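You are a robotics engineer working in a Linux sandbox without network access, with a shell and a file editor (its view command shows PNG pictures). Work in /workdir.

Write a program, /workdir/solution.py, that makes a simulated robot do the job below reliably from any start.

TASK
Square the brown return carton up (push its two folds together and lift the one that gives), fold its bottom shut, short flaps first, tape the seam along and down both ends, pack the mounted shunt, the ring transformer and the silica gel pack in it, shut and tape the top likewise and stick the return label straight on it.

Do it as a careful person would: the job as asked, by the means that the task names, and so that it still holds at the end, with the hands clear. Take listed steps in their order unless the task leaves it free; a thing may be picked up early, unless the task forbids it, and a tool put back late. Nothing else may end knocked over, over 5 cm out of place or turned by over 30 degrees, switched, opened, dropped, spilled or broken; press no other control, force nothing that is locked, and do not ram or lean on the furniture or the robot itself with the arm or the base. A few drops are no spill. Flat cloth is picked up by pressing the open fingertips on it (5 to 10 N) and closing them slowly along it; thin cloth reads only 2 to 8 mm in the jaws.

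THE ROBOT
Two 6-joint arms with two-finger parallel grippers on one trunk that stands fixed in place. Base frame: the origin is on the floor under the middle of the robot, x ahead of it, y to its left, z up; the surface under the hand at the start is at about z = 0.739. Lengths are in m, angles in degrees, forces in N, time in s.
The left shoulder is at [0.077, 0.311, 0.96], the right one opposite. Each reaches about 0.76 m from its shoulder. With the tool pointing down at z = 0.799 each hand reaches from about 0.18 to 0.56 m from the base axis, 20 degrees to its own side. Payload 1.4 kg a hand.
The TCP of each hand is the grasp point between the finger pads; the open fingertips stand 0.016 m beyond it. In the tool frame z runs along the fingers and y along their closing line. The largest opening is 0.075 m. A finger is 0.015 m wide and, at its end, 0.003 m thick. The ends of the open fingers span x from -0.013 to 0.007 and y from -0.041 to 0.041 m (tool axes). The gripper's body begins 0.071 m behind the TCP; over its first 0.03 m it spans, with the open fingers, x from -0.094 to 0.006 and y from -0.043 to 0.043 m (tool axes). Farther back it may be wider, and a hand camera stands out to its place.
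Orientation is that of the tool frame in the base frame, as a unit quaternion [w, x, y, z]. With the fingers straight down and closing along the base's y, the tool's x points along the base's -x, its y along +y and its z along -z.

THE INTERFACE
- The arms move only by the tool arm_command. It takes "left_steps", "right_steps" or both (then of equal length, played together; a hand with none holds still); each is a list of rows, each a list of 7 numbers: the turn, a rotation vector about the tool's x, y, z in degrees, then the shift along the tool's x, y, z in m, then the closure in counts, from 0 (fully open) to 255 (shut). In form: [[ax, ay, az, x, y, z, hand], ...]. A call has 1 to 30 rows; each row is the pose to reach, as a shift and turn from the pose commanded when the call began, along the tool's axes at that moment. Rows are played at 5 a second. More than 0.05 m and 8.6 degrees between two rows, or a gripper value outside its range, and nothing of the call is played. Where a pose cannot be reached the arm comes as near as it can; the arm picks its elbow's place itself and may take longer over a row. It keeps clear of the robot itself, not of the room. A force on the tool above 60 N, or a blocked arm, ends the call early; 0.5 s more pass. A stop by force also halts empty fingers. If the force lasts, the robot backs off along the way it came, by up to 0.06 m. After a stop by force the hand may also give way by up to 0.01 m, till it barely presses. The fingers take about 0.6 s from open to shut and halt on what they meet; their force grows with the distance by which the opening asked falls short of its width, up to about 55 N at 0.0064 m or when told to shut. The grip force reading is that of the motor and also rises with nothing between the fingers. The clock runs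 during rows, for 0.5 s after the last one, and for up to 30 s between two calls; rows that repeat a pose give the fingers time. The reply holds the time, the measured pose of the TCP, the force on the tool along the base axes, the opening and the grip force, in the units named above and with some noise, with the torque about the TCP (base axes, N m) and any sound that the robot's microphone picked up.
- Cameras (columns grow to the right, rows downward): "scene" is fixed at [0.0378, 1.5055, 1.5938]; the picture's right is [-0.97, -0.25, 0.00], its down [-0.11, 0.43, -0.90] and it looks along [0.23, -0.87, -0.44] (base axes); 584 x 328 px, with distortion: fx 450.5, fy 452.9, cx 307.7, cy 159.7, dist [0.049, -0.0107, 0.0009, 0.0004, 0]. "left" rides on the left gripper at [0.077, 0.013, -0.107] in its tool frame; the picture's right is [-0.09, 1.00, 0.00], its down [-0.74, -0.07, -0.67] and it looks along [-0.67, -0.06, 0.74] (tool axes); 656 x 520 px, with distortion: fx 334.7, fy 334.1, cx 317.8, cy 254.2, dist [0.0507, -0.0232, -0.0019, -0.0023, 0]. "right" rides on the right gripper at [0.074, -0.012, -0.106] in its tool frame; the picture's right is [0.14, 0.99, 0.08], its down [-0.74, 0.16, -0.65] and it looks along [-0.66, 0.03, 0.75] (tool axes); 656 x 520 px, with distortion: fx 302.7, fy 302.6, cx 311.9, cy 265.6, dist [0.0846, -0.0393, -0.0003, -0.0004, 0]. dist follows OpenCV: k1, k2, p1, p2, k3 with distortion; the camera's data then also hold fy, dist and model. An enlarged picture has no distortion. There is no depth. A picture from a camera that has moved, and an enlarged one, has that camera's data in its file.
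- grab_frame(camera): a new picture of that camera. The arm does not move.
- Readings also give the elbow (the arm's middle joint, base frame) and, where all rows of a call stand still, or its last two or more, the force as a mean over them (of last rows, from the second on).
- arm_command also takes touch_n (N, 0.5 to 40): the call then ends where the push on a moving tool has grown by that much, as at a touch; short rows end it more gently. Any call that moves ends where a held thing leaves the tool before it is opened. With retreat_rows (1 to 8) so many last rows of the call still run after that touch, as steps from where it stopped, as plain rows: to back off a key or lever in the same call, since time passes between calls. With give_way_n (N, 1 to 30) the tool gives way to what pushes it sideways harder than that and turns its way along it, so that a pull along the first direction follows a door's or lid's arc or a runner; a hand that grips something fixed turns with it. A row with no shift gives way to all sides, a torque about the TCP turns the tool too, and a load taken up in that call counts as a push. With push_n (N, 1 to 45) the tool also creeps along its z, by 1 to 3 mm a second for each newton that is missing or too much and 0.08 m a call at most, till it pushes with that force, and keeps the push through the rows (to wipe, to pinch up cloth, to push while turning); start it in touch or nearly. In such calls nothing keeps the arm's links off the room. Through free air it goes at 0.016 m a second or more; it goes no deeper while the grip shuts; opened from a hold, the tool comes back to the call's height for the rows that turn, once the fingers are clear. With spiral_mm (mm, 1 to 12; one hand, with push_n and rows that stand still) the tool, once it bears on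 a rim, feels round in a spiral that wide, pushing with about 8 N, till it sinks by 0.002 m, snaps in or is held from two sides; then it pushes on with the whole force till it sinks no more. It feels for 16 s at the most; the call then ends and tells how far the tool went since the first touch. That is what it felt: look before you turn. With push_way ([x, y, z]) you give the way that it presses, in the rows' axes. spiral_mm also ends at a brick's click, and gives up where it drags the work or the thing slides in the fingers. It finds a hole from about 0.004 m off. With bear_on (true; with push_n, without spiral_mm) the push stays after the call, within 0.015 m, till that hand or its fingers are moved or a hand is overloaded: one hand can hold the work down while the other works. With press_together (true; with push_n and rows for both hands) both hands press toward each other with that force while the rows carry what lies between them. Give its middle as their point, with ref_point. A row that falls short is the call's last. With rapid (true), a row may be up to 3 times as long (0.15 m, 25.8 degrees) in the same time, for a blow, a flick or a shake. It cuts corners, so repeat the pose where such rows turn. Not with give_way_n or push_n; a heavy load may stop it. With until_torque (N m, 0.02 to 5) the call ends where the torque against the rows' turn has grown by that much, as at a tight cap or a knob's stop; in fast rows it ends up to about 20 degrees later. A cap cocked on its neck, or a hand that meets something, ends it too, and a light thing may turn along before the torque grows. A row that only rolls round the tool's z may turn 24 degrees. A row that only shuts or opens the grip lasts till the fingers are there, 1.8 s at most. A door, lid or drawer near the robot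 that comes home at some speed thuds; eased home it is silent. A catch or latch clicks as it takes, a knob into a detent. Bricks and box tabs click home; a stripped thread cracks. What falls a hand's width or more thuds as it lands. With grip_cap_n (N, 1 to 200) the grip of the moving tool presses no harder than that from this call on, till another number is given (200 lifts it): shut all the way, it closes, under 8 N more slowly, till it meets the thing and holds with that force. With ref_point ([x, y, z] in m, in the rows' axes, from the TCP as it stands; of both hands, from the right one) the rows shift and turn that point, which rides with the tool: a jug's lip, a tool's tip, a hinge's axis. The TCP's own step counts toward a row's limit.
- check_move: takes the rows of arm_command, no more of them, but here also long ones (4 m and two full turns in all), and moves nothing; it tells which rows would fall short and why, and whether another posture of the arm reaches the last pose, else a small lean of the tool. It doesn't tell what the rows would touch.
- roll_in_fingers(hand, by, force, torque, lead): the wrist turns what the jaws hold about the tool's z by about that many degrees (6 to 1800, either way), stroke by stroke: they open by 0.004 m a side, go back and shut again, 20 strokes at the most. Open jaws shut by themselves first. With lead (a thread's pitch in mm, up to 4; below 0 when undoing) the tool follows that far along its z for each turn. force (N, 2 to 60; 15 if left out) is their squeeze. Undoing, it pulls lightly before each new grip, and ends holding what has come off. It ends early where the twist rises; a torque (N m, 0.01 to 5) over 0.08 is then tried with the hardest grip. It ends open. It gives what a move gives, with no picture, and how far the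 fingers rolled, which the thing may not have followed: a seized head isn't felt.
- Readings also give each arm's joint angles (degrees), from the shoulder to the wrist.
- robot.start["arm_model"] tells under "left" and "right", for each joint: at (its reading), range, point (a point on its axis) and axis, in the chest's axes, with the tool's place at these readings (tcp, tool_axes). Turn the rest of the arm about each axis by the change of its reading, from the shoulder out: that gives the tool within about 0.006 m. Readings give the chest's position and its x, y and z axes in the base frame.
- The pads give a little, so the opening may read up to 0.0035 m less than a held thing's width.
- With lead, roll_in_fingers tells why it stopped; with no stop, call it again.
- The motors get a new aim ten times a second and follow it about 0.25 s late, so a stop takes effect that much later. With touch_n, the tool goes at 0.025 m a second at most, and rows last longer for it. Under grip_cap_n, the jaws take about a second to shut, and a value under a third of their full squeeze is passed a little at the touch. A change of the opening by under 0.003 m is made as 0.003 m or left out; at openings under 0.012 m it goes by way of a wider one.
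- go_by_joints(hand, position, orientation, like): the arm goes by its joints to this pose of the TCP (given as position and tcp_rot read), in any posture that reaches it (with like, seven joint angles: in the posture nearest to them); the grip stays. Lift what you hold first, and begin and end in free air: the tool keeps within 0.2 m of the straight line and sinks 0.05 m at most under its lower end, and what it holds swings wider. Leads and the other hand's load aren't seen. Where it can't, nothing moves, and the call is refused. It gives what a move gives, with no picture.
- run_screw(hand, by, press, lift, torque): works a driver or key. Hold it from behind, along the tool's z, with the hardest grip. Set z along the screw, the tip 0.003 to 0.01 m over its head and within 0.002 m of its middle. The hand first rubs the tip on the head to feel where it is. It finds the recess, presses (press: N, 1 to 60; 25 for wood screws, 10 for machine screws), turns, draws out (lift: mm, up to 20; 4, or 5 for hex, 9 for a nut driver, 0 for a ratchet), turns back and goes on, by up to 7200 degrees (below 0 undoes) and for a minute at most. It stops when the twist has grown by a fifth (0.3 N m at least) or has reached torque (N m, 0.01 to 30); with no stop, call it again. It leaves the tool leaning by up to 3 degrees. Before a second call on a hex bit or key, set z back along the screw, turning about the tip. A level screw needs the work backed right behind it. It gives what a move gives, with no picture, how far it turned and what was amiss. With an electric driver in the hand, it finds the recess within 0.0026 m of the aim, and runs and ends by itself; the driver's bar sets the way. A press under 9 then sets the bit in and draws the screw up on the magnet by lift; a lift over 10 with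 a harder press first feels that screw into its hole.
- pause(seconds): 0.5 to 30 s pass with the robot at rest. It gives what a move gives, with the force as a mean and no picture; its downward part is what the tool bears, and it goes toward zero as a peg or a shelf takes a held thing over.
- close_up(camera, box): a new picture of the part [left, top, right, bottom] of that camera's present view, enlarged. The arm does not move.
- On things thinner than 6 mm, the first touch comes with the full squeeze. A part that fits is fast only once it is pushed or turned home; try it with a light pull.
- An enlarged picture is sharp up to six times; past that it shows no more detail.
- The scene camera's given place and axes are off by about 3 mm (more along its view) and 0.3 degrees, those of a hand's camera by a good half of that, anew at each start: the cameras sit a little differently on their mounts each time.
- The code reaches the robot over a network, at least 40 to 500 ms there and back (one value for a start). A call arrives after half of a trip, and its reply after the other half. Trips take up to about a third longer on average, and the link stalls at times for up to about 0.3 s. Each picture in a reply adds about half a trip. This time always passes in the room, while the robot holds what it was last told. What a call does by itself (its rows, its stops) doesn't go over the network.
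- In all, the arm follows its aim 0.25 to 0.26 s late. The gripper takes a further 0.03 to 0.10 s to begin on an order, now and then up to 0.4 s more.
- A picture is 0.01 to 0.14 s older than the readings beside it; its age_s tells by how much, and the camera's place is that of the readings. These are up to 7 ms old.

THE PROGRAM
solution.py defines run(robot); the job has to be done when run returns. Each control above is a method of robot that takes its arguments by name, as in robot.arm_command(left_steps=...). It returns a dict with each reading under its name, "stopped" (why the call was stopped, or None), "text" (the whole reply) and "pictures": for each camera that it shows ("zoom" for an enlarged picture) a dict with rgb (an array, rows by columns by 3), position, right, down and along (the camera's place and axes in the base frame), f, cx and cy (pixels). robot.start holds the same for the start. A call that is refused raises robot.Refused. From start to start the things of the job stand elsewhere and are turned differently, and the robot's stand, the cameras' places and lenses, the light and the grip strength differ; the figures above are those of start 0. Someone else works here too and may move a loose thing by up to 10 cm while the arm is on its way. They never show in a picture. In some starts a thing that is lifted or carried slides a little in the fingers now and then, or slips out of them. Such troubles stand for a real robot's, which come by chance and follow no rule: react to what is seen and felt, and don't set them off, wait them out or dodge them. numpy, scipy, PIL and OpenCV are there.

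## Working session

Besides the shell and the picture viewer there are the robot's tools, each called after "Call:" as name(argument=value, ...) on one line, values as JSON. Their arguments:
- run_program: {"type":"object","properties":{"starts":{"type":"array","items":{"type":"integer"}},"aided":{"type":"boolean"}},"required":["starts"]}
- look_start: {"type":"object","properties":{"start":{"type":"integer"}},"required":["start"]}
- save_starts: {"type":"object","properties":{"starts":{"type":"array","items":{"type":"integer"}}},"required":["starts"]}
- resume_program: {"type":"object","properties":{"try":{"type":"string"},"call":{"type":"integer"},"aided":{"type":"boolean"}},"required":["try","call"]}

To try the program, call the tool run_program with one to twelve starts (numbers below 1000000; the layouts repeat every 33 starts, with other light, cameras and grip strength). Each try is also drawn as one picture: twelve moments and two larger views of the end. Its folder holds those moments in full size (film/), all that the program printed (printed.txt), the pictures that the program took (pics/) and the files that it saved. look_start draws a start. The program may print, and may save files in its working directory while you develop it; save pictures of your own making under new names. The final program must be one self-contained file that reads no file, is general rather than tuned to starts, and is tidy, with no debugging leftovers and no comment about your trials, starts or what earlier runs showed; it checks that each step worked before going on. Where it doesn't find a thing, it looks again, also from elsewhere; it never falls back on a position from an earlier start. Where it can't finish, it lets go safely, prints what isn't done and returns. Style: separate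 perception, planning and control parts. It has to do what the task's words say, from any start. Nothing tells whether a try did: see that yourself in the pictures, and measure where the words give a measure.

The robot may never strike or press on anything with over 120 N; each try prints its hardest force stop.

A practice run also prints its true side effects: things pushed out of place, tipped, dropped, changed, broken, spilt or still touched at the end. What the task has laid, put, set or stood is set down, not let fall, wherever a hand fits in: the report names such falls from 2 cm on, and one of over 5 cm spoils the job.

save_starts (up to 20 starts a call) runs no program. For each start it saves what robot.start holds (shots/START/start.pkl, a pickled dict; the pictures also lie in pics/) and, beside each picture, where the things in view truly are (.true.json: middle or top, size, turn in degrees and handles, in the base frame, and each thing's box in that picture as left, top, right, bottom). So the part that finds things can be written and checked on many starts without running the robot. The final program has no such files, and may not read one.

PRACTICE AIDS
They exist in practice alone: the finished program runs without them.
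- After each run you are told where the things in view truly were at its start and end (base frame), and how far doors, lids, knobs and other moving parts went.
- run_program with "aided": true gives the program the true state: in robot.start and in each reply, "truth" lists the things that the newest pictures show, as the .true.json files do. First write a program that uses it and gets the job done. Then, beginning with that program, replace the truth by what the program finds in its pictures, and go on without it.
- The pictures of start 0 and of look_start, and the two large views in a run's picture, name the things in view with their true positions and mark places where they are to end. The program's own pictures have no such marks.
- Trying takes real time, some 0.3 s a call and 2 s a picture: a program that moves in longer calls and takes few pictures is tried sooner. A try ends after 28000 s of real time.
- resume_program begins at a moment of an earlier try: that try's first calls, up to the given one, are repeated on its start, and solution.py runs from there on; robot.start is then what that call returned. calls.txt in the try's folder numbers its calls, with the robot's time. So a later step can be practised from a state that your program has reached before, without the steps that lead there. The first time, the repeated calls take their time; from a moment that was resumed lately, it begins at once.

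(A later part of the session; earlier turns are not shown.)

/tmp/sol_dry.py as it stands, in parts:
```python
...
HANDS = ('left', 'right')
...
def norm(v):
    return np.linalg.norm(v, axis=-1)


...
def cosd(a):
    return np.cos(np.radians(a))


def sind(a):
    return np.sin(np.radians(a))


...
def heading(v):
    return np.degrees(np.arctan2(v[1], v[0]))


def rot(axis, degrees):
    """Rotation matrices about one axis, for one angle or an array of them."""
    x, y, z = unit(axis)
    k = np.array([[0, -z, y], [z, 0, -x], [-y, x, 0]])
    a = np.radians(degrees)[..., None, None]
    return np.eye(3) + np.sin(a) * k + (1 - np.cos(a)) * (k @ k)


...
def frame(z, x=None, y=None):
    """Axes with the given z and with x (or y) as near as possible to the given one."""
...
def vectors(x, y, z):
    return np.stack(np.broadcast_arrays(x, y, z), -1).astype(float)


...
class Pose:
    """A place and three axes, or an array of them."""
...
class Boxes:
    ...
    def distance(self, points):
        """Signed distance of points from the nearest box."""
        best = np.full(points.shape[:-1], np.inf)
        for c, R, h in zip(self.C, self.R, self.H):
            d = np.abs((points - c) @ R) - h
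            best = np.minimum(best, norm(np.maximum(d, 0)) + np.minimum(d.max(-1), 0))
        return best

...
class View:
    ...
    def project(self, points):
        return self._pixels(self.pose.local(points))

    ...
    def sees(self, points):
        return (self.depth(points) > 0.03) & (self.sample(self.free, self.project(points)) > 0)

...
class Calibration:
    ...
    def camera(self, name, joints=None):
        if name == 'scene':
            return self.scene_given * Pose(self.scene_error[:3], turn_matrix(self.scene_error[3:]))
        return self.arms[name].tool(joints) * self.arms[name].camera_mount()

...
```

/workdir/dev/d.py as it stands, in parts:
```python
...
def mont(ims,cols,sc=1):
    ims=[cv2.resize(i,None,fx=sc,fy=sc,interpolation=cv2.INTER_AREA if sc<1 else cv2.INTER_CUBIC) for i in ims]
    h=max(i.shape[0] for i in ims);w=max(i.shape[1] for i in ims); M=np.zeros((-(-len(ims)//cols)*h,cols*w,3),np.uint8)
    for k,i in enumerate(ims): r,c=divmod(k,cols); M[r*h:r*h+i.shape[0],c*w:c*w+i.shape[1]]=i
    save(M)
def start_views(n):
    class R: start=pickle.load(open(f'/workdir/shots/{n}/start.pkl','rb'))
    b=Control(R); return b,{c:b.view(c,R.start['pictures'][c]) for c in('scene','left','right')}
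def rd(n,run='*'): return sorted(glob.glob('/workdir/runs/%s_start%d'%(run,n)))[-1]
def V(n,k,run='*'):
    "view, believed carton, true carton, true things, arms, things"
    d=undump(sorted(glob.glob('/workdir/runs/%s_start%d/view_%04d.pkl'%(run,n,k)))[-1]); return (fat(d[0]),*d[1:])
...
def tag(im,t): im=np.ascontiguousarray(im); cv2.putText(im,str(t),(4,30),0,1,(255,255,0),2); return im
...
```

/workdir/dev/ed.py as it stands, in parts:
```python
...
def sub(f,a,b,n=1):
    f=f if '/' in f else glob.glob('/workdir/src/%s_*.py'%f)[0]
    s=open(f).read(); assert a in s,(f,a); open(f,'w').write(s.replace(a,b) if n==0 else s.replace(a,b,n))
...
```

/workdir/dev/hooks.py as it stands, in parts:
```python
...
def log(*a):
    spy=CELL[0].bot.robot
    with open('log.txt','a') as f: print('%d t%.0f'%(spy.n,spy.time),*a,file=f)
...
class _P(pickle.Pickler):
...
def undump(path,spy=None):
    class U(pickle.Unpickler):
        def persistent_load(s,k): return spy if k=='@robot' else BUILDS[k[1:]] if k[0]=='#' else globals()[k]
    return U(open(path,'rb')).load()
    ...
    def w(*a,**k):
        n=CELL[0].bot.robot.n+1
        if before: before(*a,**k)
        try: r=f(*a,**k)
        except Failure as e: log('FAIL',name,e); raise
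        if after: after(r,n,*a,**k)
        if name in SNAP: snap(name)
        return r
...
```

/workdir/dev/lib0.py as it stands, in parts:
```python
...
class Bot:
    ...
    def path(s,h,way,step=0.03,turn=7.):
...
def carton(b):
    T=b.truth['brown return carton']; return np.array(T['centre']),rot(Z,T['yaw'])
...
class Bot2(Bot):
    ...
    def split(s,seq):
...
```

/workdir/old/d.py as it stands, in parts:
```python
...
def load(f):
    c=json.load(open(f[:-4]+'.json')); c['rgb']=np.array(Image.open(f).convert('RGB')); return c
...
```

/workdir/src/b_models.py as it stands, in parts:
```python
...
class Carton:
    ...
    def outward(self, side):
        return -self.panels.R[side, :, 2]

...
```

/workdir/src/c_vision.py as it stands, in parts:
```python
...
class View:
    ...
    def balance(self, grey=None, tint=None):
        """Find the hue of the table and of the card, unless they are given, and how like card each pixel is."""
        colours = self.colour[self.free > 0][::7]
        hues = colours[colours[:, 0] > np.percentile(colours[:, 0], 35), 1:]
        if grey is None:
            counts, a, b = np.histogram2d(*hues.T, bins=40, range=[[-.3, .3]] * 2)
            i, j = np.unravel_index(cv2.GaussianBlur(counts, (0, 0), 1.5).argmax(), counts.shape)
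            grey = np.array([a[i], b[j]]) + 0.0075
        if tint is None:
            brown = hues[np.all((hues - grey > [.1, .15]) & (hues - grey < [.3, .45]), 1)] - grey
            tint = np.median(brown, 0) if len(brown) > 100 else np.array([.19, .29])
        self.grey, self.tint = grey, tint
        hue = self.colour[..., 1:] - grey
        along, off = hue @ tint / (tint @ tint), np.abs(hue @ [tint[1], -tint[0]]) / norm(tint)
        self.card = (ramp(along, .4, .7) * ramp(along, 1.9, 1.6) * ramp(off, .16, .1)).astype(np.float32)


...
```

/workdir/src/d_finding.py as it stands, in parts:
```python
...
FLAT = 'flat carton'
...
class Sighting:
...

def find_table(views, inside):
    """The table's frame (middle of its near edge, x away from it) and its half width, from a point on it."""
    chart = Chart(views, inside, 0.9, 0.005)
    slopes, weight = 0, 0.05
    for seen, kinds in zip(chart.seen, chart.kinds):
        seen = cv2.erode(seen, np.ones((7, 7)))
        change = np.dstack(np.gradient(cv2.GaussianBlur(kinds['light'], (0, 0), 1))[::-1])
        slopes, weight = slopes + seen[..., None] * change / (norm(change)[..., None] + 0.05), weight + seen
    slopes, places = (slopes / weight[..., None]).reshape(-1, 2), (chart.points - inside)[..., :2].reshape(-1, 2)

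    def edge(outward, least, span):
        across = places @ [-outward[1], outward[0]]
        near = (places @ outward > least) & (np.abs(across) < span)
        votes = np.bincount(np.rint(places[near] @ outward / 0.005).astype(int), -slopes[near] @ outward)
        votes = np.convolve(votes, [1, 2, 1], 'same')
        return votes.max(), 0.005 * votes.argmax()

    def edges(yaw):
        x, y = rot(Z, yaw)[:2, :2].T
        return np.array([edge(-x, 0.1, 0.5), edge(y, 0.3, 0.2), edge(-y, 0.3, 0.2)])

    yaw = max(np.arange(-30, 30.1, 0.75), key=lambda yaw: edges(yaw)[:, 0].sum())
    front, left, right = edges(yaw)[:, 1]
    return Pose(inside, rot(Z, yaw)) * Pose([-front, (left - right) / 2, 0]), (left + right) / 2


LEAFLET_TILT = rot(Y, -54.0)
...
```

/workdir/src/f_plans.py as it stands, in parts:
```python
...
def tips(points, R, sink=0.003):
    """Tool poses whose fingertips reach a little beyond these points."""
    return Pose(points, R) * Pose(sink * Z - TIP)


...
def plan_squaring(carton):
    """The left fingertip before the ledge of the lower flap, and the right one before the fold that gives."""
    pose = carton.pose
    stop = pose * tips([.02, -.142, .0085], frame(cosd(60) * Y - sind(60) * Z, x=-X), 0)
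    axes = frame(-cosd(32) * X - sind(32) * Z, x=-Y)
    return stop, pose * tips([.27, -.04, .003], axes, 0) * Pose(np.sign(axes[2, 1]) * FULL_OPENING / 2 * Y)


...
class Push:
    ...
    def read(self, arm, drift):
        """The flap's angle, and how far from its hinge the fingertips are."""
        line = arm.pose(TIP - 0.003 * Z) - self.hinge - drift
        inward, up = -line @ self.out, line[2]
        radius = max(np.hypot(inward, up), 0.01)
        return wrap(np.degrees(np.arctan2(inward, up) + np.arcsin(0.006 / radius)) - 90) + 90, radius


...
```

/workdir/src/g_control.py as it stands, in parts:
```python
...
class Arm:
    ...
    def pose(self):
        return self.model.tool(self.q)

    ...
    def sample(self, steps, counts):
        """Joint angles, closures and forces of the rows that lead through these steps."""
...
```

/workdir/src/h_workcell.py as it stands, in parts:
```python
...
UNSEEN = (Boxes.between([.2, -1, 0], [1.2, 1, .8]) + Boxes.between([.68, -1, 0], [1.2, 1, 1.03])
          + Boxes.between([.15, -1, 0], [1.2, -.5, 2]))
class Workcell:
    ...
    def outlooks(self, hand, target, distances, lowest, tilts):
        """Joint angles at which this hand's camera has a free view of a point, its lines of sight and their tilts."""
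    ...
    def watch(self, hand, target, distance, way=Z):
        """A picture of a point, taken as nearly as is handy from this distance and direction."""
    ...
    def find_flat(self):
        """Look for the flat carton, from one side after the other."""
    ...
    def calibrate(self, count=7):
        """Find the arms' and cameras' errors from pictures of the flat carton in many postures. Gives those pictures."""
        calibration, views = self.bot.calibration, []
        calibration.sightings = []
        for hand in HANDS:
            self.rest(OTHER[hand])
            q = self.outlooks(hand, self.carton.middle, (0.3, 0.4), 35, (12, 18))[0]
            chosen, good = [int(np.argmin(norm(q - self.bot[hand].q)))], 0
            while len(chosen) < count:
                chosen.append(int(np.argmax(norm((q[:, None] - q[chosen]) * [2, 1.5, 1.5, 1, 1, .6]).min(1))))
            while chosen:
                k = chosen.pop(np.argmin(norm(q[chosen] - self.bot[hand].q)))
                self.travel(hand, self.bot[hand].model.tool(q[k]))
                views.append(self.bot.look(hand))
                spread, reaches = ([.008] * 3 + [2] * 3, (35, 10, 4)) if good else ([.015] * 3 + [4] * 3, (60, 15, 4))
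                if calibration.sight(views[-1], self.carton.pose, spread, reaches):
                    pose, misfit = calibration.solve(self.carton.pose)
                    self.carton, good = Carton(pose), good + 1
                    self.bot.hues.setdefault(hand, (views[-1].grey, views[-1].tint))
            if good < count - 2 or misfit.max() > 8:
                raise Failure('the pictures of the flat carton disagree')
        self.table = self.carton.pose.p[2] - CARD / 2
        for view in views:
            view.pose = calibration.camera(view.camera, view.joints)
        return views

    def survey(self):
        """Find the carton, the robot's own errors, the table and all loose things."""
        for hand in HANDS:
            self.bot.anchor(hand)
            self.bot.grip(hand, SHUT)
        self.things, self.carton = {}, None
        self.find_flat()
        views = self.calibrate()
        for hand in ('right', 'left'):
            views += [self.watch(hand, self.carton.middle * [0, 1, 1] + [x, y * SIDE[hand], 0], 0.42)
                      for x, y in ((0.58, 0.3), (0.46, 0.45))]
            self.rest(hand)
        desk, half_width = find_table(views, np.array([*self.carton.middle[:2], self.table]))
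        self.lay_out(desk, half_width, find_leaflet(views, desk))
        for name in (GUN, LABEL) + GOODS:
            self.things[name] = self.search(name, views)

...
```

```bash
cd /workdir && cat src/k_*.py dev/hooks.py dev/e1.py dev/b.sh dev/all.sh dev/d.py dev/v.py dev/ed.py dev/dry.py dev/drymore.py
```

```text
# ======================================================================== the job


def pack(cell, name):
    bot, thing, hand = cell.bot, cell.things[name], BUILDS[name].hand
    set_up(cell, TOP, PACKING)
    grips = Grips(thing)
    scores, poses = plan_packing(cell, thing, grips)
    pose = poses[fetch(cell, thing, grips, np.where(scores > scores.max() - 1.2, 2 * scores, -np.inf))]
    way = plan_descent(cell, hand, pose, thing.width() + 0.01)
    cell.travel(hand, way[0])
    cell.check_carton(hand)
    check_hold(cell, thing)
    bot.go(hand, *way[1:-1], pace=0.01)
    set_down(cell, thing, pose, way[-2::-1], 0.01)
    cell.packed[name] = cell.things.pop(name).boxes().at(cell.carton.pose.inverse())
    cell.see_carton()


def stick_label(cell):
    bot, label, hand = cell.bot, cell.things[LABEL], BUILDS[LABEL].hand
    bot[hand].carry()
    cell.see(label)
    plan = LabelPlan(cell, label)
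    at = label.pose * plan.pinch
    bot.grip(hand, closure(0.03))
    cell.travel(hand, at * Pose(-0.04 * Z))
    bot.go(hand, at, pace=0.008)
    bot.settle(hand)
    bot.grip(hand, SHUT)
    bot.go(hand, at + 0.1 * Z, pace=0.006)
    cell.rest(OTHER[hand])
    way = plan.laying()
    bot[hand].carry(plan.balls())
    cell.travel(hand, way[0])
    bot[hand].carry()
    bot.settle(hand)
    bot.go(hand, *way[1:], pace=0.006)
    bot.go(hand, *[Step(plan.parting(*stage), grip=closure(stage[3])) for stage in plan.PARTING], pace=0.006, hold=3)
    bot.go(hand, bot[hand].goal + 0.06 * Z, pace=0.006)
    cell.see_carton()
    press_label(cell, plan.place)


def press_label(cell, place, force=4.0):
    for arm in cell.bot.arms.values():
        arm.carry(point=TIP)
    hand, dabs = plan_dabs(cell, place, force)
    approach(cell, hand, dabs[0], 0)
    for dab in dabs[1:-1]:
        cell.bot.go(hand, dab + 0.012 * Z, dab, Step(dab, force=-force * Z), Step(dab, force=0 * Z), dab + 0.012 * Z, pace=0.008)
    cell.bot.go(hand, dabs[-1])
    cell.see_carton()


def put_gun_back(cell, force=6.0):
    """Lay the gun where it was found, after sliding the carton out of the way if need be."""
    gun, carton = cell.things[GUN], cell.carton
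    if norm(gun.pose.p - gun.home.p) > 0.02 or gun.pose.angle_to(gun.home) > 15:
        lack = 0.1 - carton.panels.distance(gun.home(gun.balls()[:, :3])).min()
        if lack > 0.02:
            way = plan_slide(cell, 'left', 'carton', seam_of(carton).p + 0.003 * Z, np.outer([lack + 0.02], Y), [0], force)
            cell.carton = carton.moved(Pose(slide(cell, 'left', way, force)))
            cell.see_carton(carton)
        grips = Grips(gun)
        wanted, places = plan_return(cell, gun, grips)
        put(cell, gun, places[fetch(cell, gun, grips, wanted)])
    cell.rest(*HANDS)


STEPS = (('find the things', Workcell.survey),
         ('square the carton up', square_up),
         ('fold the short bottom flaps', fold_short_flaps, BOTTOM),
         ('fold the long bottom flaps', fold_long_flaps, BOTTOM),
         ('tape the bottom', tape_seam),
         ('turn the carton over', set_up, TOP, PACKING),
         *(('pack the ' + name, pack, name) for name in GOODS),
         ('fold the short top flaps', fold_short_flaps, TOP),
         ('fold the long top flaps', fold_long_flaps, TOP),
         ('tape the top', tape_seam),
         ('stick the label on', stick_label),
         ('put the tape gun back', put_gun_back))


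def attempt(cell, name, step, *arguments):
    """Do one step. After a failure let go, look anew and try again. Tells whether it was done."""
    for k in range(3):
        try:
            if k:
                let_go(cell)
                if cell.things:
                    cell.see_carton()
            step(cell, *arguments)
            return True
        except (Failure, cell.bot.robot.Refused) as failure:
            print('Trouble while trying to %s: %s.' % (name, failure))
    return False


def run(robot):
    cell = Workcell(robot)
    for k, step in enumerate(STEPS):
        if not attempt(cell, *step):
            attempt(cell, 'let go', let_go)
            print('Not done: %s.' % ', '.join(name for name, *_ in STEPS[k:]))
            return
    print('The carton is packed, taped and labelled.')


# ---- dev hooks
import pickle, io, os, time, traceback, sys
np.set_printoptions(precision=3,suppress=True,linewidth=190)
DRY=__name__=='sol'; CELL=[None]; RESUME={}; STOP_AFTER=99; SNAP=set(); TRIES=None; KEEP=[]
def log(*a):
    spy=CELL[0].bot.robot
    with open('log.txt','a') as f: print('%d t%.0f'%(spy.n,spy.time),*a,file=f)
class Spy:
    def __init__(s,robot):
        s.r=robot; s.start=robot.start; s.Refused=robot.Refused; s.truth={}; s.fresh={}; s.n=0; s.log=[]; s.time=0; s.said={}; s.note(robot.start)
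        s.scene=robot.start.get('pictures',{}).get('scene')
    def note(s,o):
        if o.get('truth') is not None and o.get('pictures'):
            s.fresh={t['name'].replace('brown return carton ',''):dict(t,n=s.n) for t in o['truth']}; s.truth.update(s.fresh)
        s.time=o.get('time',s.time)
        if not s.n: return o
        for k in o:
            if k not in('text','pictures','truth','stopped') and not k.startswith(('left_','right_','chest','time','arm_model','taken')) and 'allow a turn' not in k and 'of its own' not in k and 'stopped in row' not in k and 'stops so far' not in k: log('NOTE',k[:100],str(o[k])[:120])
        if o.get('stopped'): log('STOP',o['stopped'][:150])
        return o
    def __getattr__(s,k):
        f=getattr(s.r,k)
        def g(**kw):
            s.n+=1; o=s.note(f(**kw)); s.log.append((s.n,k,[x.name for x in traceback.extract_stack() if x.name not in('g','w','run','attempt')][-7:],kw,{a:b for a,b in o.items() if a not in('pictures','truth')})); return o
        return g
class _P(pickle.Pickler):
    def persistent_id(s,o):
        if isinstance(o,Spy): return '@robot'
        if isinstance(o,Build): return '#'+[k for k,b in BUILDS.items() if b is o][0]
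        if isinstance(o,type) and globals().get(o.__name__) is o and o.__module__==Spy.__module__: return o.__name__
def dump(o,name):
    with open(name,'wb') as f: _P(f).dump(o)
def undump(path,spy=None):
    class U(pickle.Unpickler):
        def persistent_load(s,k): return spy if k=='@robot' else BUILDS[k[1:]] if k[0]=='#' else globals()[k]
    return U(open(path,'rb')).load()
def checkpoint(cell,k):
    spy=cell.bot.robot; cell.bot.pause(0.5); dump((cell,k,spy.truth,spy.n,spy.scene),'%d.ckpt'%k)
    with open('ckpts.txt','a') as f: print(k,spy.n,spy.time,*cell.bot['left'].q,*cell.bot['right'].q,file=f)
PANEL_NAMES=['brown return carton','right wall','back wall','left wall']+[w+' '+e+' flap' for e in('bottom','top') for w in('front','right','back','left')]
TRUE_NAME={GUN:'red tape gun'}
def true_carton(cell,since=0):
    spy=cell.bot.robot; F={k:t for k,t in spy.truth.items() if t['n']>=since}
    ks=[i for i,k in enumerate(PANEL_NAMES) if k in F]
    if len(ks)<3: return None
    op=[F[k]['now'] if k!='back wall' else 180-F[k]['now'] for k in PANEL_NAMES[1:4] if k in F]; op=op[0] if op else spy.truth['left wall']['now']
    fl=np.array([spy.truth.get(k,{}).get('now',0.) for k in PANEL_NAMES[4:]]); A=carton_panels(op,fl).C[ks]; B=np.array([F[PANEL_NAMES[i]]['centre'] for i in ks])
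    R=Rotation.align_vectors(B-B.mean(0),A-A.mean(0))[0].as_matrix()
    return Carton(getattr(cell,'gauge',Pose())*Pose(B.mean(0)-R@A.mean(0),R),op,fl)
def true_thing(cell,name,since=0):
    T=cell.bot.robot.truth.get(TRUE_NAME.get(name,name))
    if not T or T['n']<since: return None
    P=getattr(cell,'gauge',Pose())*Pose(T['centre'],rot(Z,T['yaw']))
    return P*Pose(-.008*Y) if name==RING else P
def cs(c): return '%s yaw %.0f up %s op %.0f fl %s'%(c.middle.round(3),heading(c.pose.R[:,0]),c.upper_end,c.opening,c.flaps.round().astype(int))
def cerr(c,t): return 'no truth' if t is None else 'ERR %s r %s op %.1f fl %s'%(((c.middle-t.middle)*1e3).round().astype(int),turn_vector(c.pose.R@t.pose.R.T).round(1),c.opening-t.opening,(c.flaps-t.flaps).round().astype(int))
def terr(cell,name,pose,since):
    t=true_thing(cell,name,since); return 'no truth' if t is None else 'ERR %s %.1f'%(((pose.p-t.p)*1e3).round()[:2],wrap(heading(pose.R[:,0])-heading(t.R[:,0]),180 if name in(SHUNT,SILICA) else 360))
def slim(v): return dict(camera=v.camera,jpg=cv2.imencode('.png',v.rgb)[1],f=v.f,c=v.c,dist=v.dist,pose=v.pose,free=cv2.imencode('.png',v.free)[1],grey=v.grey,tint=v.tint,joints=v.joints)
def fat(d):
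    v=View(d['camera'],dict(rgb=cv2.imdecode(d['jpg'],1),f=d['f'][0],fy=d['f'][1],cx=d['c'][0],cy=d['c'][1],dist=d['dist']),d['pose'],d['joints']); v.free=cv2.imdecode(d['free'],0); v.balance(d['grey'],d['tint']); return v
def snap(tag,at=None,r=.25,cam='scene'):
    cell=CELL[0]; spy=cell.bot.robot
    if DRY: return
    if cam=='scene':
        c=spy.scene; v=View('scene',c,camera_pose(c)); p=cell.carton.middle+.03*Z if at is None else at; H,W=c['rgb'].shape[:2]
        u,w=v.project(p); k=min(W/2-1,(H/2-1)/.7,c['f']/v.depth(p)*r); u=np.clip(u,k,W-1-k); w=np.clip(w,k*.7,H-1-k*.7)
        o=spy.close_up(camera='scene',box=[int(a) for a in(u-k,w-k*.7,u+k,w+k*.7)])['pictures']['zoom']
    else: o=spy.grab_frame(camera=cam)['pictures'][cam]
    cv2.imwrite('snap_%04d_%s.jpg'%(spy.n,tag),o['rgb'][...,::-1]); t=true_carton(cell,spy.n); log('SNAP',tag,cs(t) if t else '')
def spy_on(owner,name,after=None,before=None):
    f=owner[name] if isinstance(owner,dict) else getattr(owner,name)
    def w(*a,**k):
        n=CELL[0].bot.robot.n+1
        if before: before(*a,**k)
        try: r=f(*a,**k)
        except Failure as e: log('FAIL',name,e); raise
        if after: after(r,n,*a,**k)
        if name in SNAP: snap(name)
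        return r
    if isinstance(owner,dict): owner[name]=w
    else: setattr(owner,name,w)
def install():
    G=globals()
    def looked(v,n,bot,cam,box=None):
        v.n=n
        if not DRY: dump((slim(v),CELL[0].carton,true_carton(CELL[0],n),{k:true_thing(CELL[0],k,n) for k in BUILDS},{h:(bot[h].pose,bot[h].opening) for h in HANDS},CELL[0].things),'view_%04d.pkl'%n)
    spy_on(Control,'look',looked)
    def gauge(r,n,cell,*a):
        cell.gauge=Pose(); t=true_carton(cell)
        if t: cell.gauge=cell.carton.pose*t.pose.inverse()
        log('CAL',len(cell.bot.calibration.sightings),cell.bot.calibration.solve(cell.carton.pose)[1].round(1),cerr(cell.carton,t))
    if not DRY: spy_on(Workcell,'calibrate',gauge)
    spy_on(Workcell,'lay_out',lambda r,n,c,d,h,l:log('DESK',d.p,heading(d.R[:,0]),h,'leaflet',l.p))
    spy_on(G,'find_flat_carton',lambda r,n,*a:log('FLAT',r and cerr(Carton(r),true_carton(CELL[0]))))
    spy_on(G,'fit_carton',lambda r,n,views,*a,**k:log('FIT',[v.n for v in views],'%.2f/%d'%(r[1].share,r[1].count),cerr(r[0],true_carton(CELL[0],views[0].n))))
    spy_on(Workcell,'see_carton',lambda r,n,c,*a,**k:log('CARTON',cs(c.carton)))
    def sighted(tag,name,s,views): log(tag,name,[v.n for v in views[-2:]],s and '%s %.0f m %.2f v %.2f s %.2f %s'%(s.pose.p[:2],heading(s.pose.R[:,0]),s.match,s.visible,s.scale,terr(CELL[0],name,s.pose,0)))
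    spy_on(G,'find_thing',lambda r,n,name,views,*a:name==FLAT or sighted('FIND',name,r,views))
    spy_on(G,'confirm_thing',lambda r,n,t,v:sighted('GLANCE',t.name,r,[v]))
    spy_on(G,'taped_share',lambda r,n,*a:log('TAPED',r))
    spy_on(Control,'grip',lambda r,n,b,h,v,*a:v==SHUT and r>.001 and log('GRIP',h,r))
    spy_on(G,'best_of',lambda r,n,p,what:log('PLAN',what,r[0].margins[0].round(),[x for x in r[1:] if isinstance(x,str)]))
    spy_on(G,'best_pair',lambda r,n,o,*a:log('PAIR',traceback.extract_stack()[-3].name,*[o[h].margins[r[h]].round() for h in HANDS],'gap %.0f'%(1e3*o['right'].gap)))
    spy_on(G,'plan_parking',lambda r,n,c,t,*a:log('PARK',t.name,r[1].p[:2],round(heading(r[1].R[:,0]))))
    def descent(r,n,c,h,pose,w):
        f=carton_floor(c); t=[t for t in c.things.values() if t.grip is not None][0]; P=pose*t.grip.inverse(); b=t.balls(); ce,ra=arm_balls(c.bot[h].model,c.bot[h].model.joints(r),gripper_balls(w))
        log('PACK',f.local(P.p)*1e3,'z',pose.R[:,2]@f.R,'tilt %.0f beside %.0f'%(np.degrees(np.arccos(min(1,P.R[2,2]))),1e3*min(1,(c.contents().distance(P(b[:,:3]))-b[:,3]).min())),'gaps',(1e3*(carton_walls(c).distance(ce)-ra).min(1)).round(),'m %.0f'%joint_margin(c.bot[h].model.joints(r)).min())
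    spy_on(G,'plan_descent',descent)
    spy_on(G,'plan_flat_place',lambda r,n,c:log('FLATPLACE',c.carton.pose.p[:2],round(heading(c.carton.pose.R[:,0])),r.pose.p[:2],round(heading(r.pose.R[:,0]))))
    if not DRY: spy_on(Push,'read',lambda r,n,p,arm,d:log(' push',arm.hand,'%.0f r %.0f F %.1f'%(r[0],r[1]*1e3,norm(arm.force)),np.round(np.multiply(d,1e3))))
    def rolled(r,n,t,*a,**k): arm=t.bot['right']; log(' roll',a[:3],(t.seam.local(arm.pose(arm.point))*1e3).round(),(arm.exerted()@t.seam.R).round(1))
    if not DRY: spy_on(Taping,'roll',rolled)
    for name in 'pick put pull drag_flat open_walls carry_by_flap tip_over bend hold_shut steady set_down let_go press_label pinch approach'.split():
        spy_on(G,name,before=None if name in('pinch','approach') else lambda *a,name=name,**k:log('>'+name,*[x.name if isinstance(x,Thing) else x for x in a if isinstance(x,(str,Thing))]))
    for name in('up_the_wall','along_the_seam','down_the_wall','cut'): spy_on(Taping,name)
def run(robot):
    spy=Spy(robot); first=0; t0=time.time(); cell=None
    if robot.start['time']>1:
        q=np.concatenate([inverse(h,read_pose(robot.start,h).p,read_pose(robot.start,h).R) for h in HANDS]); import glob
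        c=[(norm(np.array(l.split()[3:],float)-q)+abs(float(l.split()[2])-robot.start['time'])/50,f[:-9]+l.split()[0]+'.ckpt') for f in sorted(glob.glob('/workdir/runs/*/ckpts.txt')) for l in open(f)]
        cell,first,truth,spy.n,spy.scene=undump(min(c)[1],spy); spy.truth={**truth,**spy.truth}; cell.bot._take(robot.start); print('RESUME',min(c))
    CELL[0]=cell=cell or Workcell(spy); install(); extra(cell)
    try:
        for k in range(first,min(len(STEPS),STOP_AFTER+1)):
            log('=====',k,STEPS[k][0])
            if not attempt(cell,*STEPS[k]): print('FAILED',k,STEPS[k][0]); attempt(cell,'let go',let_go); break
            checkpoint(cell,k+1)
        else: print('DONE')
    except Exception as e:
        print('ERROR',repr(e),[(f.name,f.lineno) for f in traceback.extract_tb(e.__traceback__) if f.name!='w'][1:9])
    print('real %.0f cpu %.0f'%(time.time()-t0,time.process_time())); pickle.dump(spy.log,open('log.pkl','wb'))
def extra(cell): pass
SNAP={'open_walls','hold_shut','up_the_wall','down_the_wall','cut','set_down','pick','bend'}
#!/bin/bash
cd /workdir; dev/build.sh dev/hooks.py dev/e1.py >/dev/null && [ -n "$1" ] && OMP_NUM_THREADS=1 OPENBLAS_NUM_THREADS=1 python3 dev/dry.py "$@"; true
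#!/bin/bash
# dry run on the given layouts (default all), two at a time; prints only troubles
cd /workdir; dev/b.sh; export OMP_NUM_THREADS=1 OPENBLAS_NUM_THREADS=1
echo ${@:-$(seq 0 32)} | xargs -n1 -P2 sh -c 'python3 dev/dry.py $0 2>&1 | grep -v "^real" | sed "s/Trouble while trying to //; s/robot t //" | uniq | tr "\n" " " | cut -c1-330' | sed 's/^-- //' | sort -n > /tmp/all.txt
grep -E '^[0-9]+ DONE' /tmp/all.txt | sed 's/ DONE /:/' | tr -d '\n'; echo; grep -vE '^[0-9]+ DONE' /tmp/all.txt
import sys,glob,json,pickle,time
from PIL import Image
exec(''.join(open(f).read() for f in sorted(glob.glob('/workdir/src/*.py'))))
exec(open('/workdir/dev/hooks.py').read())
def loadpic(f):
    c=json.load(open(f[:-4]+'.json')); c['rgb']=np.array(Image.open(f).convert('RGB')); return c
def save(im,f='/workdir/dev/m.png'): Image.fromarray(im).save(f)
def truth(n):
    T={}
    for f in glob.glob(f'/workdir/shots/{n}/pics/*.true.json'):
        d=json.load(open(f)); d=d.get('things',d) if isinstance(d,dict) else d
        for t in d: T[t['name'].replace('brown return carton ','')]=t
    return T
def mont(ims,cols,sc=1):
    ims=[cv2.resize(i,None,fx=sc,fy=sc,interpolation=cv2.INTER_AREA if sc<1 else cv2.INTER_CUBIC) for i in ims]
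    h=max(i.shape[0] for i in ims);w=max(i.shape[1] for i in ims); M=np.zeros((-(-len(ims)//cols)*h,cols*w,3),np.uint8)
    for k,i in enumerate(ims): r,c=divmod(k,cols); M[r*h:r*h+i.shape[0],c*w:c*w+i.shape[1]]=i
    save(M)
def start_views(n):
    class R: start=pickle.load(open(f'/workdir/shots/{n}/start.pkl','rb'))
    b=Control(R); return b,{c:b.view(c,R.start['pictures'][c]) for c in('scene','left','right')}
def rd(n,run='*'): return sorted(glob.glob('/workdir/runs/%s_start%d'%(run,n)))[-1]
def V(n,k,run='*'):
    "view, believed carton, true carton, true things, arms, things"
    d=undump(sorted(glob.glob('/workdir/runs/%s_start%d/view_%04d.pkl'%(run,n,k)))[-1]); return (fat(d[0]),*d[1:])
def draw(im,v,boxes,col=(0,255,0)):
    for c in boxes.corners():
        if v.depth(c).min()>.02:
            p=v.project(c).astype(int)
            for i,j in itertools.combinations(range(8),2):
                if bin(i^j).count('1')==1 and (i&1 or boxes.H[:,2].max()>.003): cv2.line(im,tuple(map(int,p[i])),tuple(map(int,p[j])),col,1)
    return im
def tag(im,t): im=np.ascontiguousarray(im); cv2.putText(im,str(t),(4,30),0,1,(255,255,0),2); return im
def calls(n,a,b,run='*'):
    for k,st,kw,o in [(l[0],l[2],l[3],l[4]) for l in pickle.load(open(rd(n,run)+'/log.pkl','rb')) if a<=l[0]<=b and 'left_position' in l[4]]:
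        print(k,[s for s in st if s not in('_play','move','go','<lambda>')][-1],*['%s %s F%s w%.0f'%(h[0].upper() if h+'_steps' in kw else h[0],(np.array(o[h+'_position'])*1e3).round().astype(int),np.round(o[h+'_force']).astype(int),o[h+'_grip_width']*1e3) for h in HANDS],o.get('heard',''))
def tolds(n,run='*'):
    "call -> (told poses, reply)"
    T={}; out={}
    for k,f,st,kw,o in pickle.load(open(rd(n,run)+'/log.pkl','rb')):
        if f=='go_by_joints': w,x,y,z=kw['orientation']; T[kw['hand']]=Pose(kw['position'],Rotation.from_quat([x,y,z,w]).as_matrix())
        rows={h:Pose.row([T[h]*Pose(r[3:6],turn_matrix(r[:3])) for r in kw[h+'_steps']]) for h in T if h+'_steps' in kw}
        T.update({h:r[-1] for h,r in rows.items()}); out[k]=(dict(T),o,rows)
    return out
# v.py start cols scale calls...  (views of the newest run; prefix s = snap)
exec(open('/workdir/dev/d.py').read())
ims=[]; n=int(sys.argv[1])
for a in sys.argv[4:]:
    if ':' in a: n,a=a.split(':'); n=int(n)
    if a[0]=='s':
        for f in sorted(glob.glob(rd(n)+'/snap_*%s*.jpg'%a[1:])): im=np.array(Image.open(f)); ims.append(tag(cv2.resize(im,(656,int(656*im.shape[0]/im.shape[1]))),f.split('snap_')[1][:-4]))
    else:
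        v,c,*_=V(n,int(a.rstrip('c'))); im=v.rgb.copy()
        if a[-1]=='c': draw(im,v,c.panels)
        h,w=im.shape[:2]; an=np.degrees(np.arctan2(v.pose.R[2,0],-v.pose.R[2,1])); ims.append(tag(cv2.warpAffine(im,cv2.getRotationMatrix2D((w/2,h/2),180*(abs(an)>90),1),(w,h)),'%d:%s'%(n,a)))
mont(ims,int(sys.argv[2]),float(sys.argv[3]))
import glob
def sub(f,a,b,n=1):
    f=f if '/' in f else glob.glob('/workdir/src/%s_*.py'%f)[0]
    s=open(f).read(); assert a in s,(f,a); open(f,'w').write(s.replace(a,b) if n==0 else s.replace(a,b,n))
def redef(f,name,new):
    "replace a def/class (top level or method) by name"
    import re
    f=glob.glob('/workdir/src/%s_*.py'%f)[0]; L=open(f).read().split('\n')
    i=[k for k,l in enumerate(L) if re.match(r'\s*(def|class) %s\b'%name,l)]; assert len(i)==1,(name,i); i=i[0]
    ind=len(L[i])-len(L[i].lstrip()); j=i+1
    while j<len(L) and (not L[j].strip() or len(L[j])-len(L[j].lstrip())>ind): j+=1
    if new.strip():
        while not L[j-1].strip(): j-=1
    open(f,'w').write('\n'.join(L[:i]+(new.strip('\n').split('\n') if new.strip() else [])+L[j:]))
# kinematic dry run of solution.py (reach and python errors only): dry.py start [start...]
import sys,re,os,pickle,glob,json,shutil,numpy as np
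os.environ['OMP_NUM_THREADS']='1'
src=open(os.environ.get('SOL','/workdir/solution.py')).read()
for n in map(int,sys.argv[1:]):
    G={'__name__':'sol'}; exec(compile(src,'solution.py','exec'),G); globals().update({k:v for k,v in G.items() if k[0]!='_' and k not in('n','G','src')})
    d='/tmp/dry/%d'%n; shutil.rmtree(d,ignore_errors=True); os.makedirs(d); os.chdir(d); T=json.load(open('/workdir/dev/layouts.json'))[str(n)]
    class R:
        class Refused(Exception): pass
        def __init__(s):
            s.s0=pickle.load(open('/workdir/shots/%d/start.pkl'%n,'rb')); s.t=0
            s.p={h:read_pose(s.s0,h) for h in HANDS}; s.w={h:.075 for h in s.p}; s.start=s.reply(); s.start['pictures']=s.s0['pictures']
        def reply(s,stopped=None):
            o={'stopped':stopped,'time':s.t,'text':'','pictures':{}}
            for h,p in s.p.items():
                q=Rotation.from_matrix(p.R).as_quat(); o.update({h+'_position':p.p,h+'_tcp_rot':q[[3,0,1,2]],h+'_force':[0,0,0],h+'_moment':[0,0,0],h+'_grip_width':max(s.w[h],.002),h+'_grip_force':0})
            return o
        def arm_command(s,**k):
            for h in s.p:
                if h+'_steps' in k:
                    rows=k[h+'_steps']; i=len(rows)//4 if 'touch_n' in k else len(rows)-1; r=rows[i]; s.p[h]=s.p[h]*Pose(r[3:6],turn_matrix(r[:3])); s.w[h]=.075*(1-r[6]/255)
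            s.t+=len(rows)*.2+.8; return s.reply('stopped in row %d as was asked'%(i+1) if 'touch_n' in k else None)
        def pause(s,seconds): return s.reply()
        def go_by_joints(s,**k): return s.reply()
    rng=np.random.default_rng(n)
    def survey(c):
        c.table=T['table']; P=lambda k,z:Pose([*T[k][:2],c.table+z],rot(Z,T[k][2]))
        c.carton=Carton(P('carton',.002)); c.rest(*HANDS); desk=P('desk',0); c.lay_out(desk,.6,desk*Pose([.46,0,0],LEAFLET_TILT))
        for k in BUILDS: c.things[k]=Thing(k,P(k,LOOKS[k].level))
    def see_carton(c,*a,**k):
        c.carton=c.carton.moved(c.carton.slide(c.carton.middle+rng.normal(0,.004,3),rng.normal(0,1.5))); return [c.carton_view(h) for h in HANDS]
    play=Control._play
    def _play(b,plans,*a,**k):
        r=play(b,plans,*a,**k)
        for h in plans: b[h].q=b[h].aim
        return r
    def read(a,reply):
        if a.q is None: p=read_pose(reply,a.hand); a.q=inverse(a.hand,p.p,p.R)
        a.opening,a.felt=reply[a.hand+'_grip_width'],np.zeros(3)
    class V: pass
    Control._play=_play; Arm.read=read; Control.look=lambda *a:V()
    Workcell.survey=survey; Workcell.see_carton=see_carton; Workcell.glance=lambda c,t:True; Workcell.check_carton=lambda c,h:None
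    Workcell.see=lambda c,t:c.watch(t.hand,t.pose.p,.32)
    G['check_hold']=lambda *a:None; G['is_taped']=lambda *a:True; G['STEPS']=(('find',survey),)+STEPS[1:]
    exec(open('/workdir/dev/drymore.py').read())
    print('--',n,end=' '); r=R(); G['run'](r); print('robot t %.0f'%r.t,flush=True)
if os.environ.get('DBG'):
    fw=Space.find_way
    def find_way(s,a,b,*k):
        try: return fw(s,a,b,*k)
        except Failure:
            c,r=arm_balls(s.model,np.array([a,b]),s.tool_balls)
            print('NOWAY',a.round(),b.round(),s.clearance(np.array([a,b])),(s.obstacles.distance(c)-r).min(1),(s.obstacles.distance(c)-r).argmin(1),s.model.tool(b).p,s.model.tool(b).R[:,2]); raise
    Space.find_way=find_way
    sm=Arm.sample
    def sample(a,steps,counts):
        try: return sm(a,steps,counts)
        except Failure:
            print('REACH',[(f.name,f.lineno) for f in __import__('traceback').extract_stack()[-5:-1]],a.aim.round(),a.model.joints([s.pose for s in steps]).round()); raise
    Arm.sample=sample
```

```bash
cd /workdir && cat > /tmp/g.py <<'E'
exec(open('/workdir/dev/d.py').read())
G=[]
for n in list(range(33))+list(range(100,120)):
    b,vs=start_views(n)
    for c in HANDS: G.append([n,*vs[c].grey,*vs[c].tint])
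G=np.array(G); print(np.percentile(G[:,1:],[0,3,10,50,90,97,100],axis=0))
print(G[norm(G[:,1:3])>.18])
E
python3 /tmp/g.py; ls runs/063_start0 | head -50 | tr '\n' ' '; cat dev/build.sh; nproc
```

```text
[[-0.097 -0.037  0.134  0.175]
 [-0.068 -0.022  0.149  0.209]
 [-0.037 -0.008  0.158  0.222]
 [ 0.023  0.052  0.186  0.276]
 [ 0.09   0.112  0.22   0.343]
 [ 0.125  0.155  0.237  0.369]
 [ 0.143  0.233  0.245  0.378]]
[[ 8.     0.143  0.203  0.171  0.369]
 [26.     0.023  0.233  0.201  0.29 ]]
calls.txt film film.png log.pkl log.txt pics printed.txt solution.py view_0008.pkl view_0010.pkl view_0012.pkl view_0014.pkl view_0017.pkl view_0019.pkl view_0021.pkl view_0023.pkl view_0031.pkl view_0033.pkl view_0035.pkl view_0037.pkl view_0039.pkl view_0041.pkl view_0043.pkl view_0045.pkl view_0047.pkl view_0049.pkl view_0052.pkl view_0055.pkl view_0057.pkl view_0060.pkl view_0062.pkl view_0064.pkl view_0066.pkl view_0068.pkl view_0071.pkl view_0074.pkl view_0076.pkl view_0079.pkl view_0081.pkl view_0083.pkl view_0085.pkl view_0087.pkl view_0089.pkl view_0091.pkl view_0093.pkl view_0099.pkl view_0101.pkl view_0103.pkl view_0105.pkl view_0107.pkl #!/bin/bash
cd /workdir; cat src/*.py > solution.py; for f in "$@"; do cat $f >> solution.py; done; python3 -m py_compile solution.py && echo built
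2
```

```bash
cd /workdir && cat > /tmp/e.py <<'E'
exec(open('/workdir/dev/ed.py').read())
sub('f',"frame(cosd(60) * Y - sind(60) * Z, x=-X)","frame(cosd(55) * Y - sind(55) * Z, x=-X)")
sub('f',"tips([.27, -.04, .003], axes, 0)","tips([.27, -.028, .003], axes, 0)")
sub('c',"bins=40, range=[[-.3, .3]] * 2)","bins=30, range=[[-.25, .2], [-.15, .3]])")
sub('h',"""            q = self.outlooks(hand, self.carton.middle, (0.3, 0.4), 35, (12, 18))[0]
""","""            views.append(self.watch(hand, self.carton.middle, 0.47))
            self.bot.hues[hand] = views[-1].grey, views[-1].tint
            q = self.outlooks(hand, self.carton.middle, (0.3, 0.4), 35, (12, 18))[0]
""")
sub('h',"""                    self.bot.hues.setdefault(hand, (views[-1].grey, views[-1].tint))
""","")
sub('h',"self.things, self.carton = {}, None\n        self.find_flat()","self.things, self.carton, self.bot.hues, self.fixed = {}, None, {}, UNSEEN\n        self.find_flat()")
sub('d',"""    def edge(outward, least, span):
        across = places @ [-outward[1], outward[0]]
        near = (places @ outward > least) & (np.abs(across) < span)
        votes = np.bincount(np.rint(places[near] @ outward / 0.005).astype(int), -slopes[near] @ outward)
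        votes = np.convolve(votes, [1, 2, 1], 'same')
        return votes.max(), 0.005 * votes.argmax()

    def edges(yaw):
        x, y = rot(Z, yaw)[:2, :2].T
        return np.array([edge(-x, 0.1, 0.5), edge(y, 0.3, 0.2), edge(-y, 0.3, 0.2)])

    yaw = max(np.arange(-30, 30.1, 0.75), key=lambda yaw: edges(yaw)[:, 0].sum())
    front, left, right = edges(yaw)[:, 1]
    return Pose(inside, rot(Z, yaw)) * Pose([-front, (left - right) / 2, 0]), (left + right) / 2
""","""    def edge(outward, least, span):
        \"\"\"How much the pictures darken outward at each distance.\"\"\"
        near = (places @ outward > least) & (np.abs(places @ [-outward[1], outward[0]]) < span)
        votes = np.bincount(np.rint(places[near] @ outward / 0.005).astype(int), -slopes[near] @ outward, len(distances))
        return np.convolve(votes[:len(distances)], [1, 2, 1], 'same')

    def edges(yaw):
        x, y = rot(Z, yaw)[:2, :2].T
        front, sides = edge(-x, 0.1, 0.5), np.add.outer(edge(y, 0.3, 0.2), edge(-y, 0.3, 0.2))
        sides[np.abs(np.add.outer(distances, distances) - TABLE_WIDTH) > 0.025] = -np.inf
        return front.max() + sides.max(), yaw, *distances[[front.argmax(), *np.unravel_index(sides.argmax(), sides.shape)]]

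    distances = np.arange(0, 0.9, 0.005)
    _, yaw, front, left, right = max(edges(yaw) for yaw in np.arange(-30, 30.1, 0.75))
    return Pose(inside, rot(Z, yaw)) * Pose([-front, (left - right) / 2, 0]), (left + right) / 2
""")
sub('d',"def find_table(","TABLE_WIDTH = 1.2\n\n\ndef find_table(")
E
python3 /tmp/e.py; cat > /tmp/g.py <<'E'
exec(open('/workdir/dev/d.py').read())
L=json.load(open('/workdir/dev/layouts.json'))
for n in (0,3,9,14,21,30):
    lg=open(rd(n)+'/log.txt').read().split('\n'); k=[int(l.split()[0]) for l in lg if 'DESK' in l][0]; k0=max([int(l.split()[0]) for l in lg if ' FLAT ' in l and int(l.split()[0])<k])
    D=[V(n,int(f[-8:-4])) for f in sorted(glob.glob(rd(n)+'/view_*.pkl')) if k0<int(f[-8:-4])<=k]
    vs=[d[0] for d in D]; c=D[-1][1]
    d,h=find_table(vs[3:7]+vs[10:],np.array([*c.middle[:2],c.pose.p[2]-.002])); print(n,len(vs),d.p,heading(d.R[:,0]),h,L[str(n)]['desk'])
E
python3 /tmp/g.py; grep -n "=====\|FIT\|CARTON\|FAIL" runs/063_start30/log.txt | tail -42 | cut -c1-150
```

```text
0 18 [ 0.25  -0.136  0.738] -8.249999999991694 0.605 [0.2429857441805936, -0.09711616880797305, -8.249999999991694]
3 18 [0.25  0.048 0.742] 6.749999999993219 0.605 [0.25943408687756686, 0.12554376819801355, 8.249999999991694]
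9 18 [0.335 0.016 0.744] -6.749999999993219 0.6075 [0.27, 0.051139418524158264, 0.0]
14 18 [ 0.19  -0.116  0.737] 7.499999999992457 0.6025 [0.2310924916426832, -0.0035824087833140478, -2.249999999997749]
21 18 [0.265 0.009 0.746] -11.999999999987827 0.6075 [0.2625741505032135, 0.0399649967778723, -11.249999999988606]
30 18 [0.239 0.019 0.737] -1.4999999999984994 0.595 [0.23466513707370332, 0.05743752267346498, -1.4999999999984994]
56:147 t369 FIT [147] 0.90/109 ERR [2 1 0] r [ 0.1  0.  -0.5] op 1.9 fl [ 0  0  0  0  0  0 -2 -1]
58:158 t397 FIT [156, 158] 0.84/419 ERR [2 0 0] r [0.  0.  0.1] op -0.1 fl [ 3  1 -1 -1 -1  0 -2 -1]
59:158 t397 CARTON [0.427 0.012 0.868] yaw -88 up 0 op 76 fl [ 3  1  0 -1  0  0 -2  0]
61:161 t403 FIT [161] 0.94/182 ERR [-1  6  0] r [ 0.   0.  -0.1] op -1.2 fl [-1 -2 -1  3 -1  0 -2 -1]
64:166 t412 FIT [166] 0.95/76 ERR [ 1 -2  0] r [ 0.1 -0.  -0.5] op -0.8 fl [ 1 -1 -3 -1 -1  0 -2 -1]
79:189 t454 FIT [187, 189] 0.84/483 ERR [2 0 0] r [ 0.1  0.  -0. ] op 0.8 fl [ 3  0 -2  0 -1  0 -2 -1]
80:189 t454 CARTON [0.43  0.027 0.868] yaw -88 up 0 op 88 fl [ 4 94 -3  0  0  0 -2  0]
83:193 t465 FIT [193] 0.93/152 ERR [-3  0  0] r [0.1 0.  0.3] op -3.5 fl [ 5  0  0 -1 -1  0 -2 -1]
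85:204 t488 FIT [202, 204] 0.82/458 ERR [ 2 -2  0] r [-0.   0.  -0.1] op 0.8 fl [ 4  0 -2 -1 -1  0 -2 -1]
86:204 t488 CARTON [0.424 0.003 0.868] yaw -88 up 0 op 88 fl [ 3 94 -4  0  0  0 -2  0]
88:207 t493 FIT [207] 0.81/167 ERR [ 5 -1  0] r [-0.   0.   0.9] op -0.8 fl [ 4 -1  0 -1 -1  0 -2 -1]
91:212 t503 FIT [212] 0.97/92 ERR [-1  3  0] r [ 0.  -0.  -0.7] op 0.8 fl [ 3  0  0 -4 -1  0 -2 -1]
101:230 t536 FIT [228, 230] 0.83/464 ERR [2 1 0] r [ 0.1  0.  -0.1] op 0.3 fl [ 3 -1 -2 -1 -1  0 -2 -1]
102:230 t536 CARTON [0.423 0.006 0.868] yaw -87 up 0 op 89 fl [ 3 92 -3 87  0  0 -2  0]
103:231 t538 ===== 3 fold the long bottom flaps
106:235 t548 FIT [235] 0.95/281 ERR [-1  0  0] r [0.1 0.1 0. ] op 0.1 fl [-1  2 -2  1 -1  0 -2 -1]
108:246 t573 FIT [244, 246] 0.83/402 ERR [2 2 0] r [ 0.   0.  -0.2] op 0.3 fl [ 1  1 -1  0 -1  0 -2 -1]
109:246 t573 CARTON [0.453 0.    0.868] yaw -32 up 0 op 88 fl [ 2 95 -2 88  0  0 -2  0]
112:249 t582 FIT [249] 1.00/93 ERR [ 3 -4  0] r [ 0.1 -0.  -1. ] op -0.5 fl [-1  1 -1  0 -1  0 -2 -1]
113:252 t587 FIT [252] 0.85/116 ERR [1 3 0] r [ 0.   0.  -0.9] op 0.2 fl [ 2  1  1  0 -1  0 -2 -1]
127:266 t613 FIT [264, 266] 0.33/449 ERR [19 20  0] r [-0.   0.1 -0.2] op 2.4 fl [15  0 35 -1 -1  0 -1 -1]
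128:266 t613 FIT [264, 266] 0.67/384 ERR [2 1 0] r [-0.   0.1 -0.1] op 0.1 fl [-1  0 47 -1 -1  0 -1 -1]
129:266 t613 FIT [264, 266] 0.72/286 ERR [3 0 0] r [-0.   0.1 -0.1] op 0.4 fl [-34   1   0   1  -1   0  -1  -1]
130:266 t613 FIT [264, 266] 0.84/335 ERR [3 0 0] r [-0.   0.1 -0.1] op 0.4 fl [ 0  1  0  1 -1  0 -1 -1]
131:266 t613 FIT [264, 266] 0.50/274 ERR [ 3 -4  0] r [-0.   0.1 -0. ] op 3.2 fl [-33   2  46  -3  -1   0  -1  -1]
132:266 t613 CARTON [ 0.411 -0.048  0.868] yaw -37 up 0 op 88 fl [39 94  6 93  0  0 -2  0]
134:270 t620 FIT [268, 270] 0.85/430 ERR [ 2 -1  0] r [-0.1  0.1 -0.2] op 0.7 fl [ 3  0  0 -1 -1  0 -1 -1]
135:270 t620 CARTON [ 0.411 -0.049  0.868] yaw -37 up 0 op 88 fl [42 93  6 91  0  0 -2  0]
138:272 t624 FIT [272] 0.90/177 ERR [-4 -1  0] r [ 0.   0.1 -0.2] op 2.0 fl [-1  1 -1 -1 -1  0 -1 -1]
139:274 t629 FIT [274] 0.77/158 ERR [1 3 0] r [0.  0.1 0.3] op 0.4 fl [ 0  0 -2 -1 -1  0 -1 -1]
153:288 t655 FIT [286, 288] 0.69/338 ERR [4 1 0] r [0.1 0.  0.3] op 0.9 fl [ 1  0 43  0  0  0 -3 -1]
154:288 t655 CARTON [ 0.384 -0.076  0.868] yaw -54 up 0 op 89 fl [54 93 51 88  0  0 -2  0]
155:289 t657 ===== 4 tape the bottom
161:298 t676 FAIL pick a move was stopped: stopped in row 5 (right hand): the held thing left the tool; the commanded pose is now the measured one
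166:302 t686 FAIL set_down the tape gun is not in the hand
167:302 t686 FAIL put the tape gun is not in the hand
168:302 t686 FAIL let_go the tape gun is not in the hand
170:309 t696 FIT [307, 309] 0.75/417 ERR [0 1 0] r [ 0.1  0.  -0.7] op 1.4 fl [ 0 -1 50 -2  0  0 -3 -1]
171:309 t696 CARTON [ 0.381 -0.077  0.868] yaw -55 up 0 op 89 fl [53 92 58 87  0  0 -2  0]
186:334 t744 FIT [334] 0.47/133 ERR [-2 -2  0] r [ 0.  -0.  -0.5] op 0.4 fl [ 0 -1 53 -1  0  0 -3 -1]
231:396 t880 FAIL set_down a move was stopped: stopped in row 8 (right hand): the force on the tool passed its limit at 64 N (the readings are from af
232:396 t880 FAIL put a move was stopped: stopped in row 8 (right hand): the force on the tool passed its limit at 64 N (the readings are from after t
```

```bash
cd /workdir && cat > dev/ttab.py <<'E'
exec(open('/workdir/dev/d.py').read())
L=json.load(open('/workdir/dev/layouts.json')); ims=[]
for n in map(int,sys.argv[1:]):
    lg=open(rd(n)+'/log.txt').read().split('\n'); k=[int(l.split()[0]) for l in lg if 'DESK' in l][0]; k0=max([int(l.split()[0]) for l in lg if ' FLAT ' in l and int(l.split()[0])<k])
    D=[V(n,int(f[-8:-4])) for f in sorted(glob.glob(rd(n)+'/view_*.pkl')) if k0<int(f[-8:-4])<=k]
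    vs=[d[0] for d in D]; c=D[-1][1]; ins=np.array([*c.middle[:2],c.pose.p[2]-.002])
    if os.path.exists(rd(n)+'/1.ckpt'):
        cal=undump(rd(n)+'/1.ckpt')[0].bot.calibration
        for v in vs: v.pose=cal.camera(v.camera,v.joints)
    d,h=find_table(vs,ins); print(n,len(vs),d.p,heading(d.R[:,0]),h,np.array(L[str(n%33)]['desk']))
    u=np.arange(-.9,.9,.005); P=ins+vectors(u[None],u[:,None],0); acc=0;w=1e-6
    for v in vs:
        line=v.pose.p-P; s=(v.sees(P)&(line[...,2]>.35*norm(line)))*np.minimum(.45/norm(line),1)**2; acc=acc+s[...,None]*v.sample(v.rgb,v.project(P)); w=w+s
    im=np.ascontiguousarray((acc/w[...,None]).astype(np.uint8)); q=((d([[0,-h,0],[0,h,0],[.7,h,0],[.7,-h,0]])-ins)[:,:2]/.005+180).astype(np.int32); cv2.polylines(im,[q],True,(0,255,0),1); ims.append(tag(im[:,70:290],n))
mont(ims,6,1)
E
python3 dev/ttab.py 0 3 9 14 21 30
```

```text
0 18 [ 0.25  -0.136  0.738] -8.249999999991694 0.605 [ 0.243 -0.097 -8.25 ]
3 18 [0.25  0.048 0.742] 6.749999999993219 0.605 [0.259 0.126 8.25 ]
9 18 [0.335 0.016 0.744] -6.749999999993219 0.6075 [0.27  0.051 0.   ]
14 18 [ 0.19  -0.116  0.737] 7.499999999992457 0.6025 [ 0.231 -0.004 -2.25 ]
21 18 [0.26  0.01  0.746] -11.999999999987827 0.6075 [  0.263   0.04  -11.25 ]
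30 18 [0.239 0.029 0.737] -1.4999999999984994 0.605 [ 0.235  0.057 -1.5  ]
```

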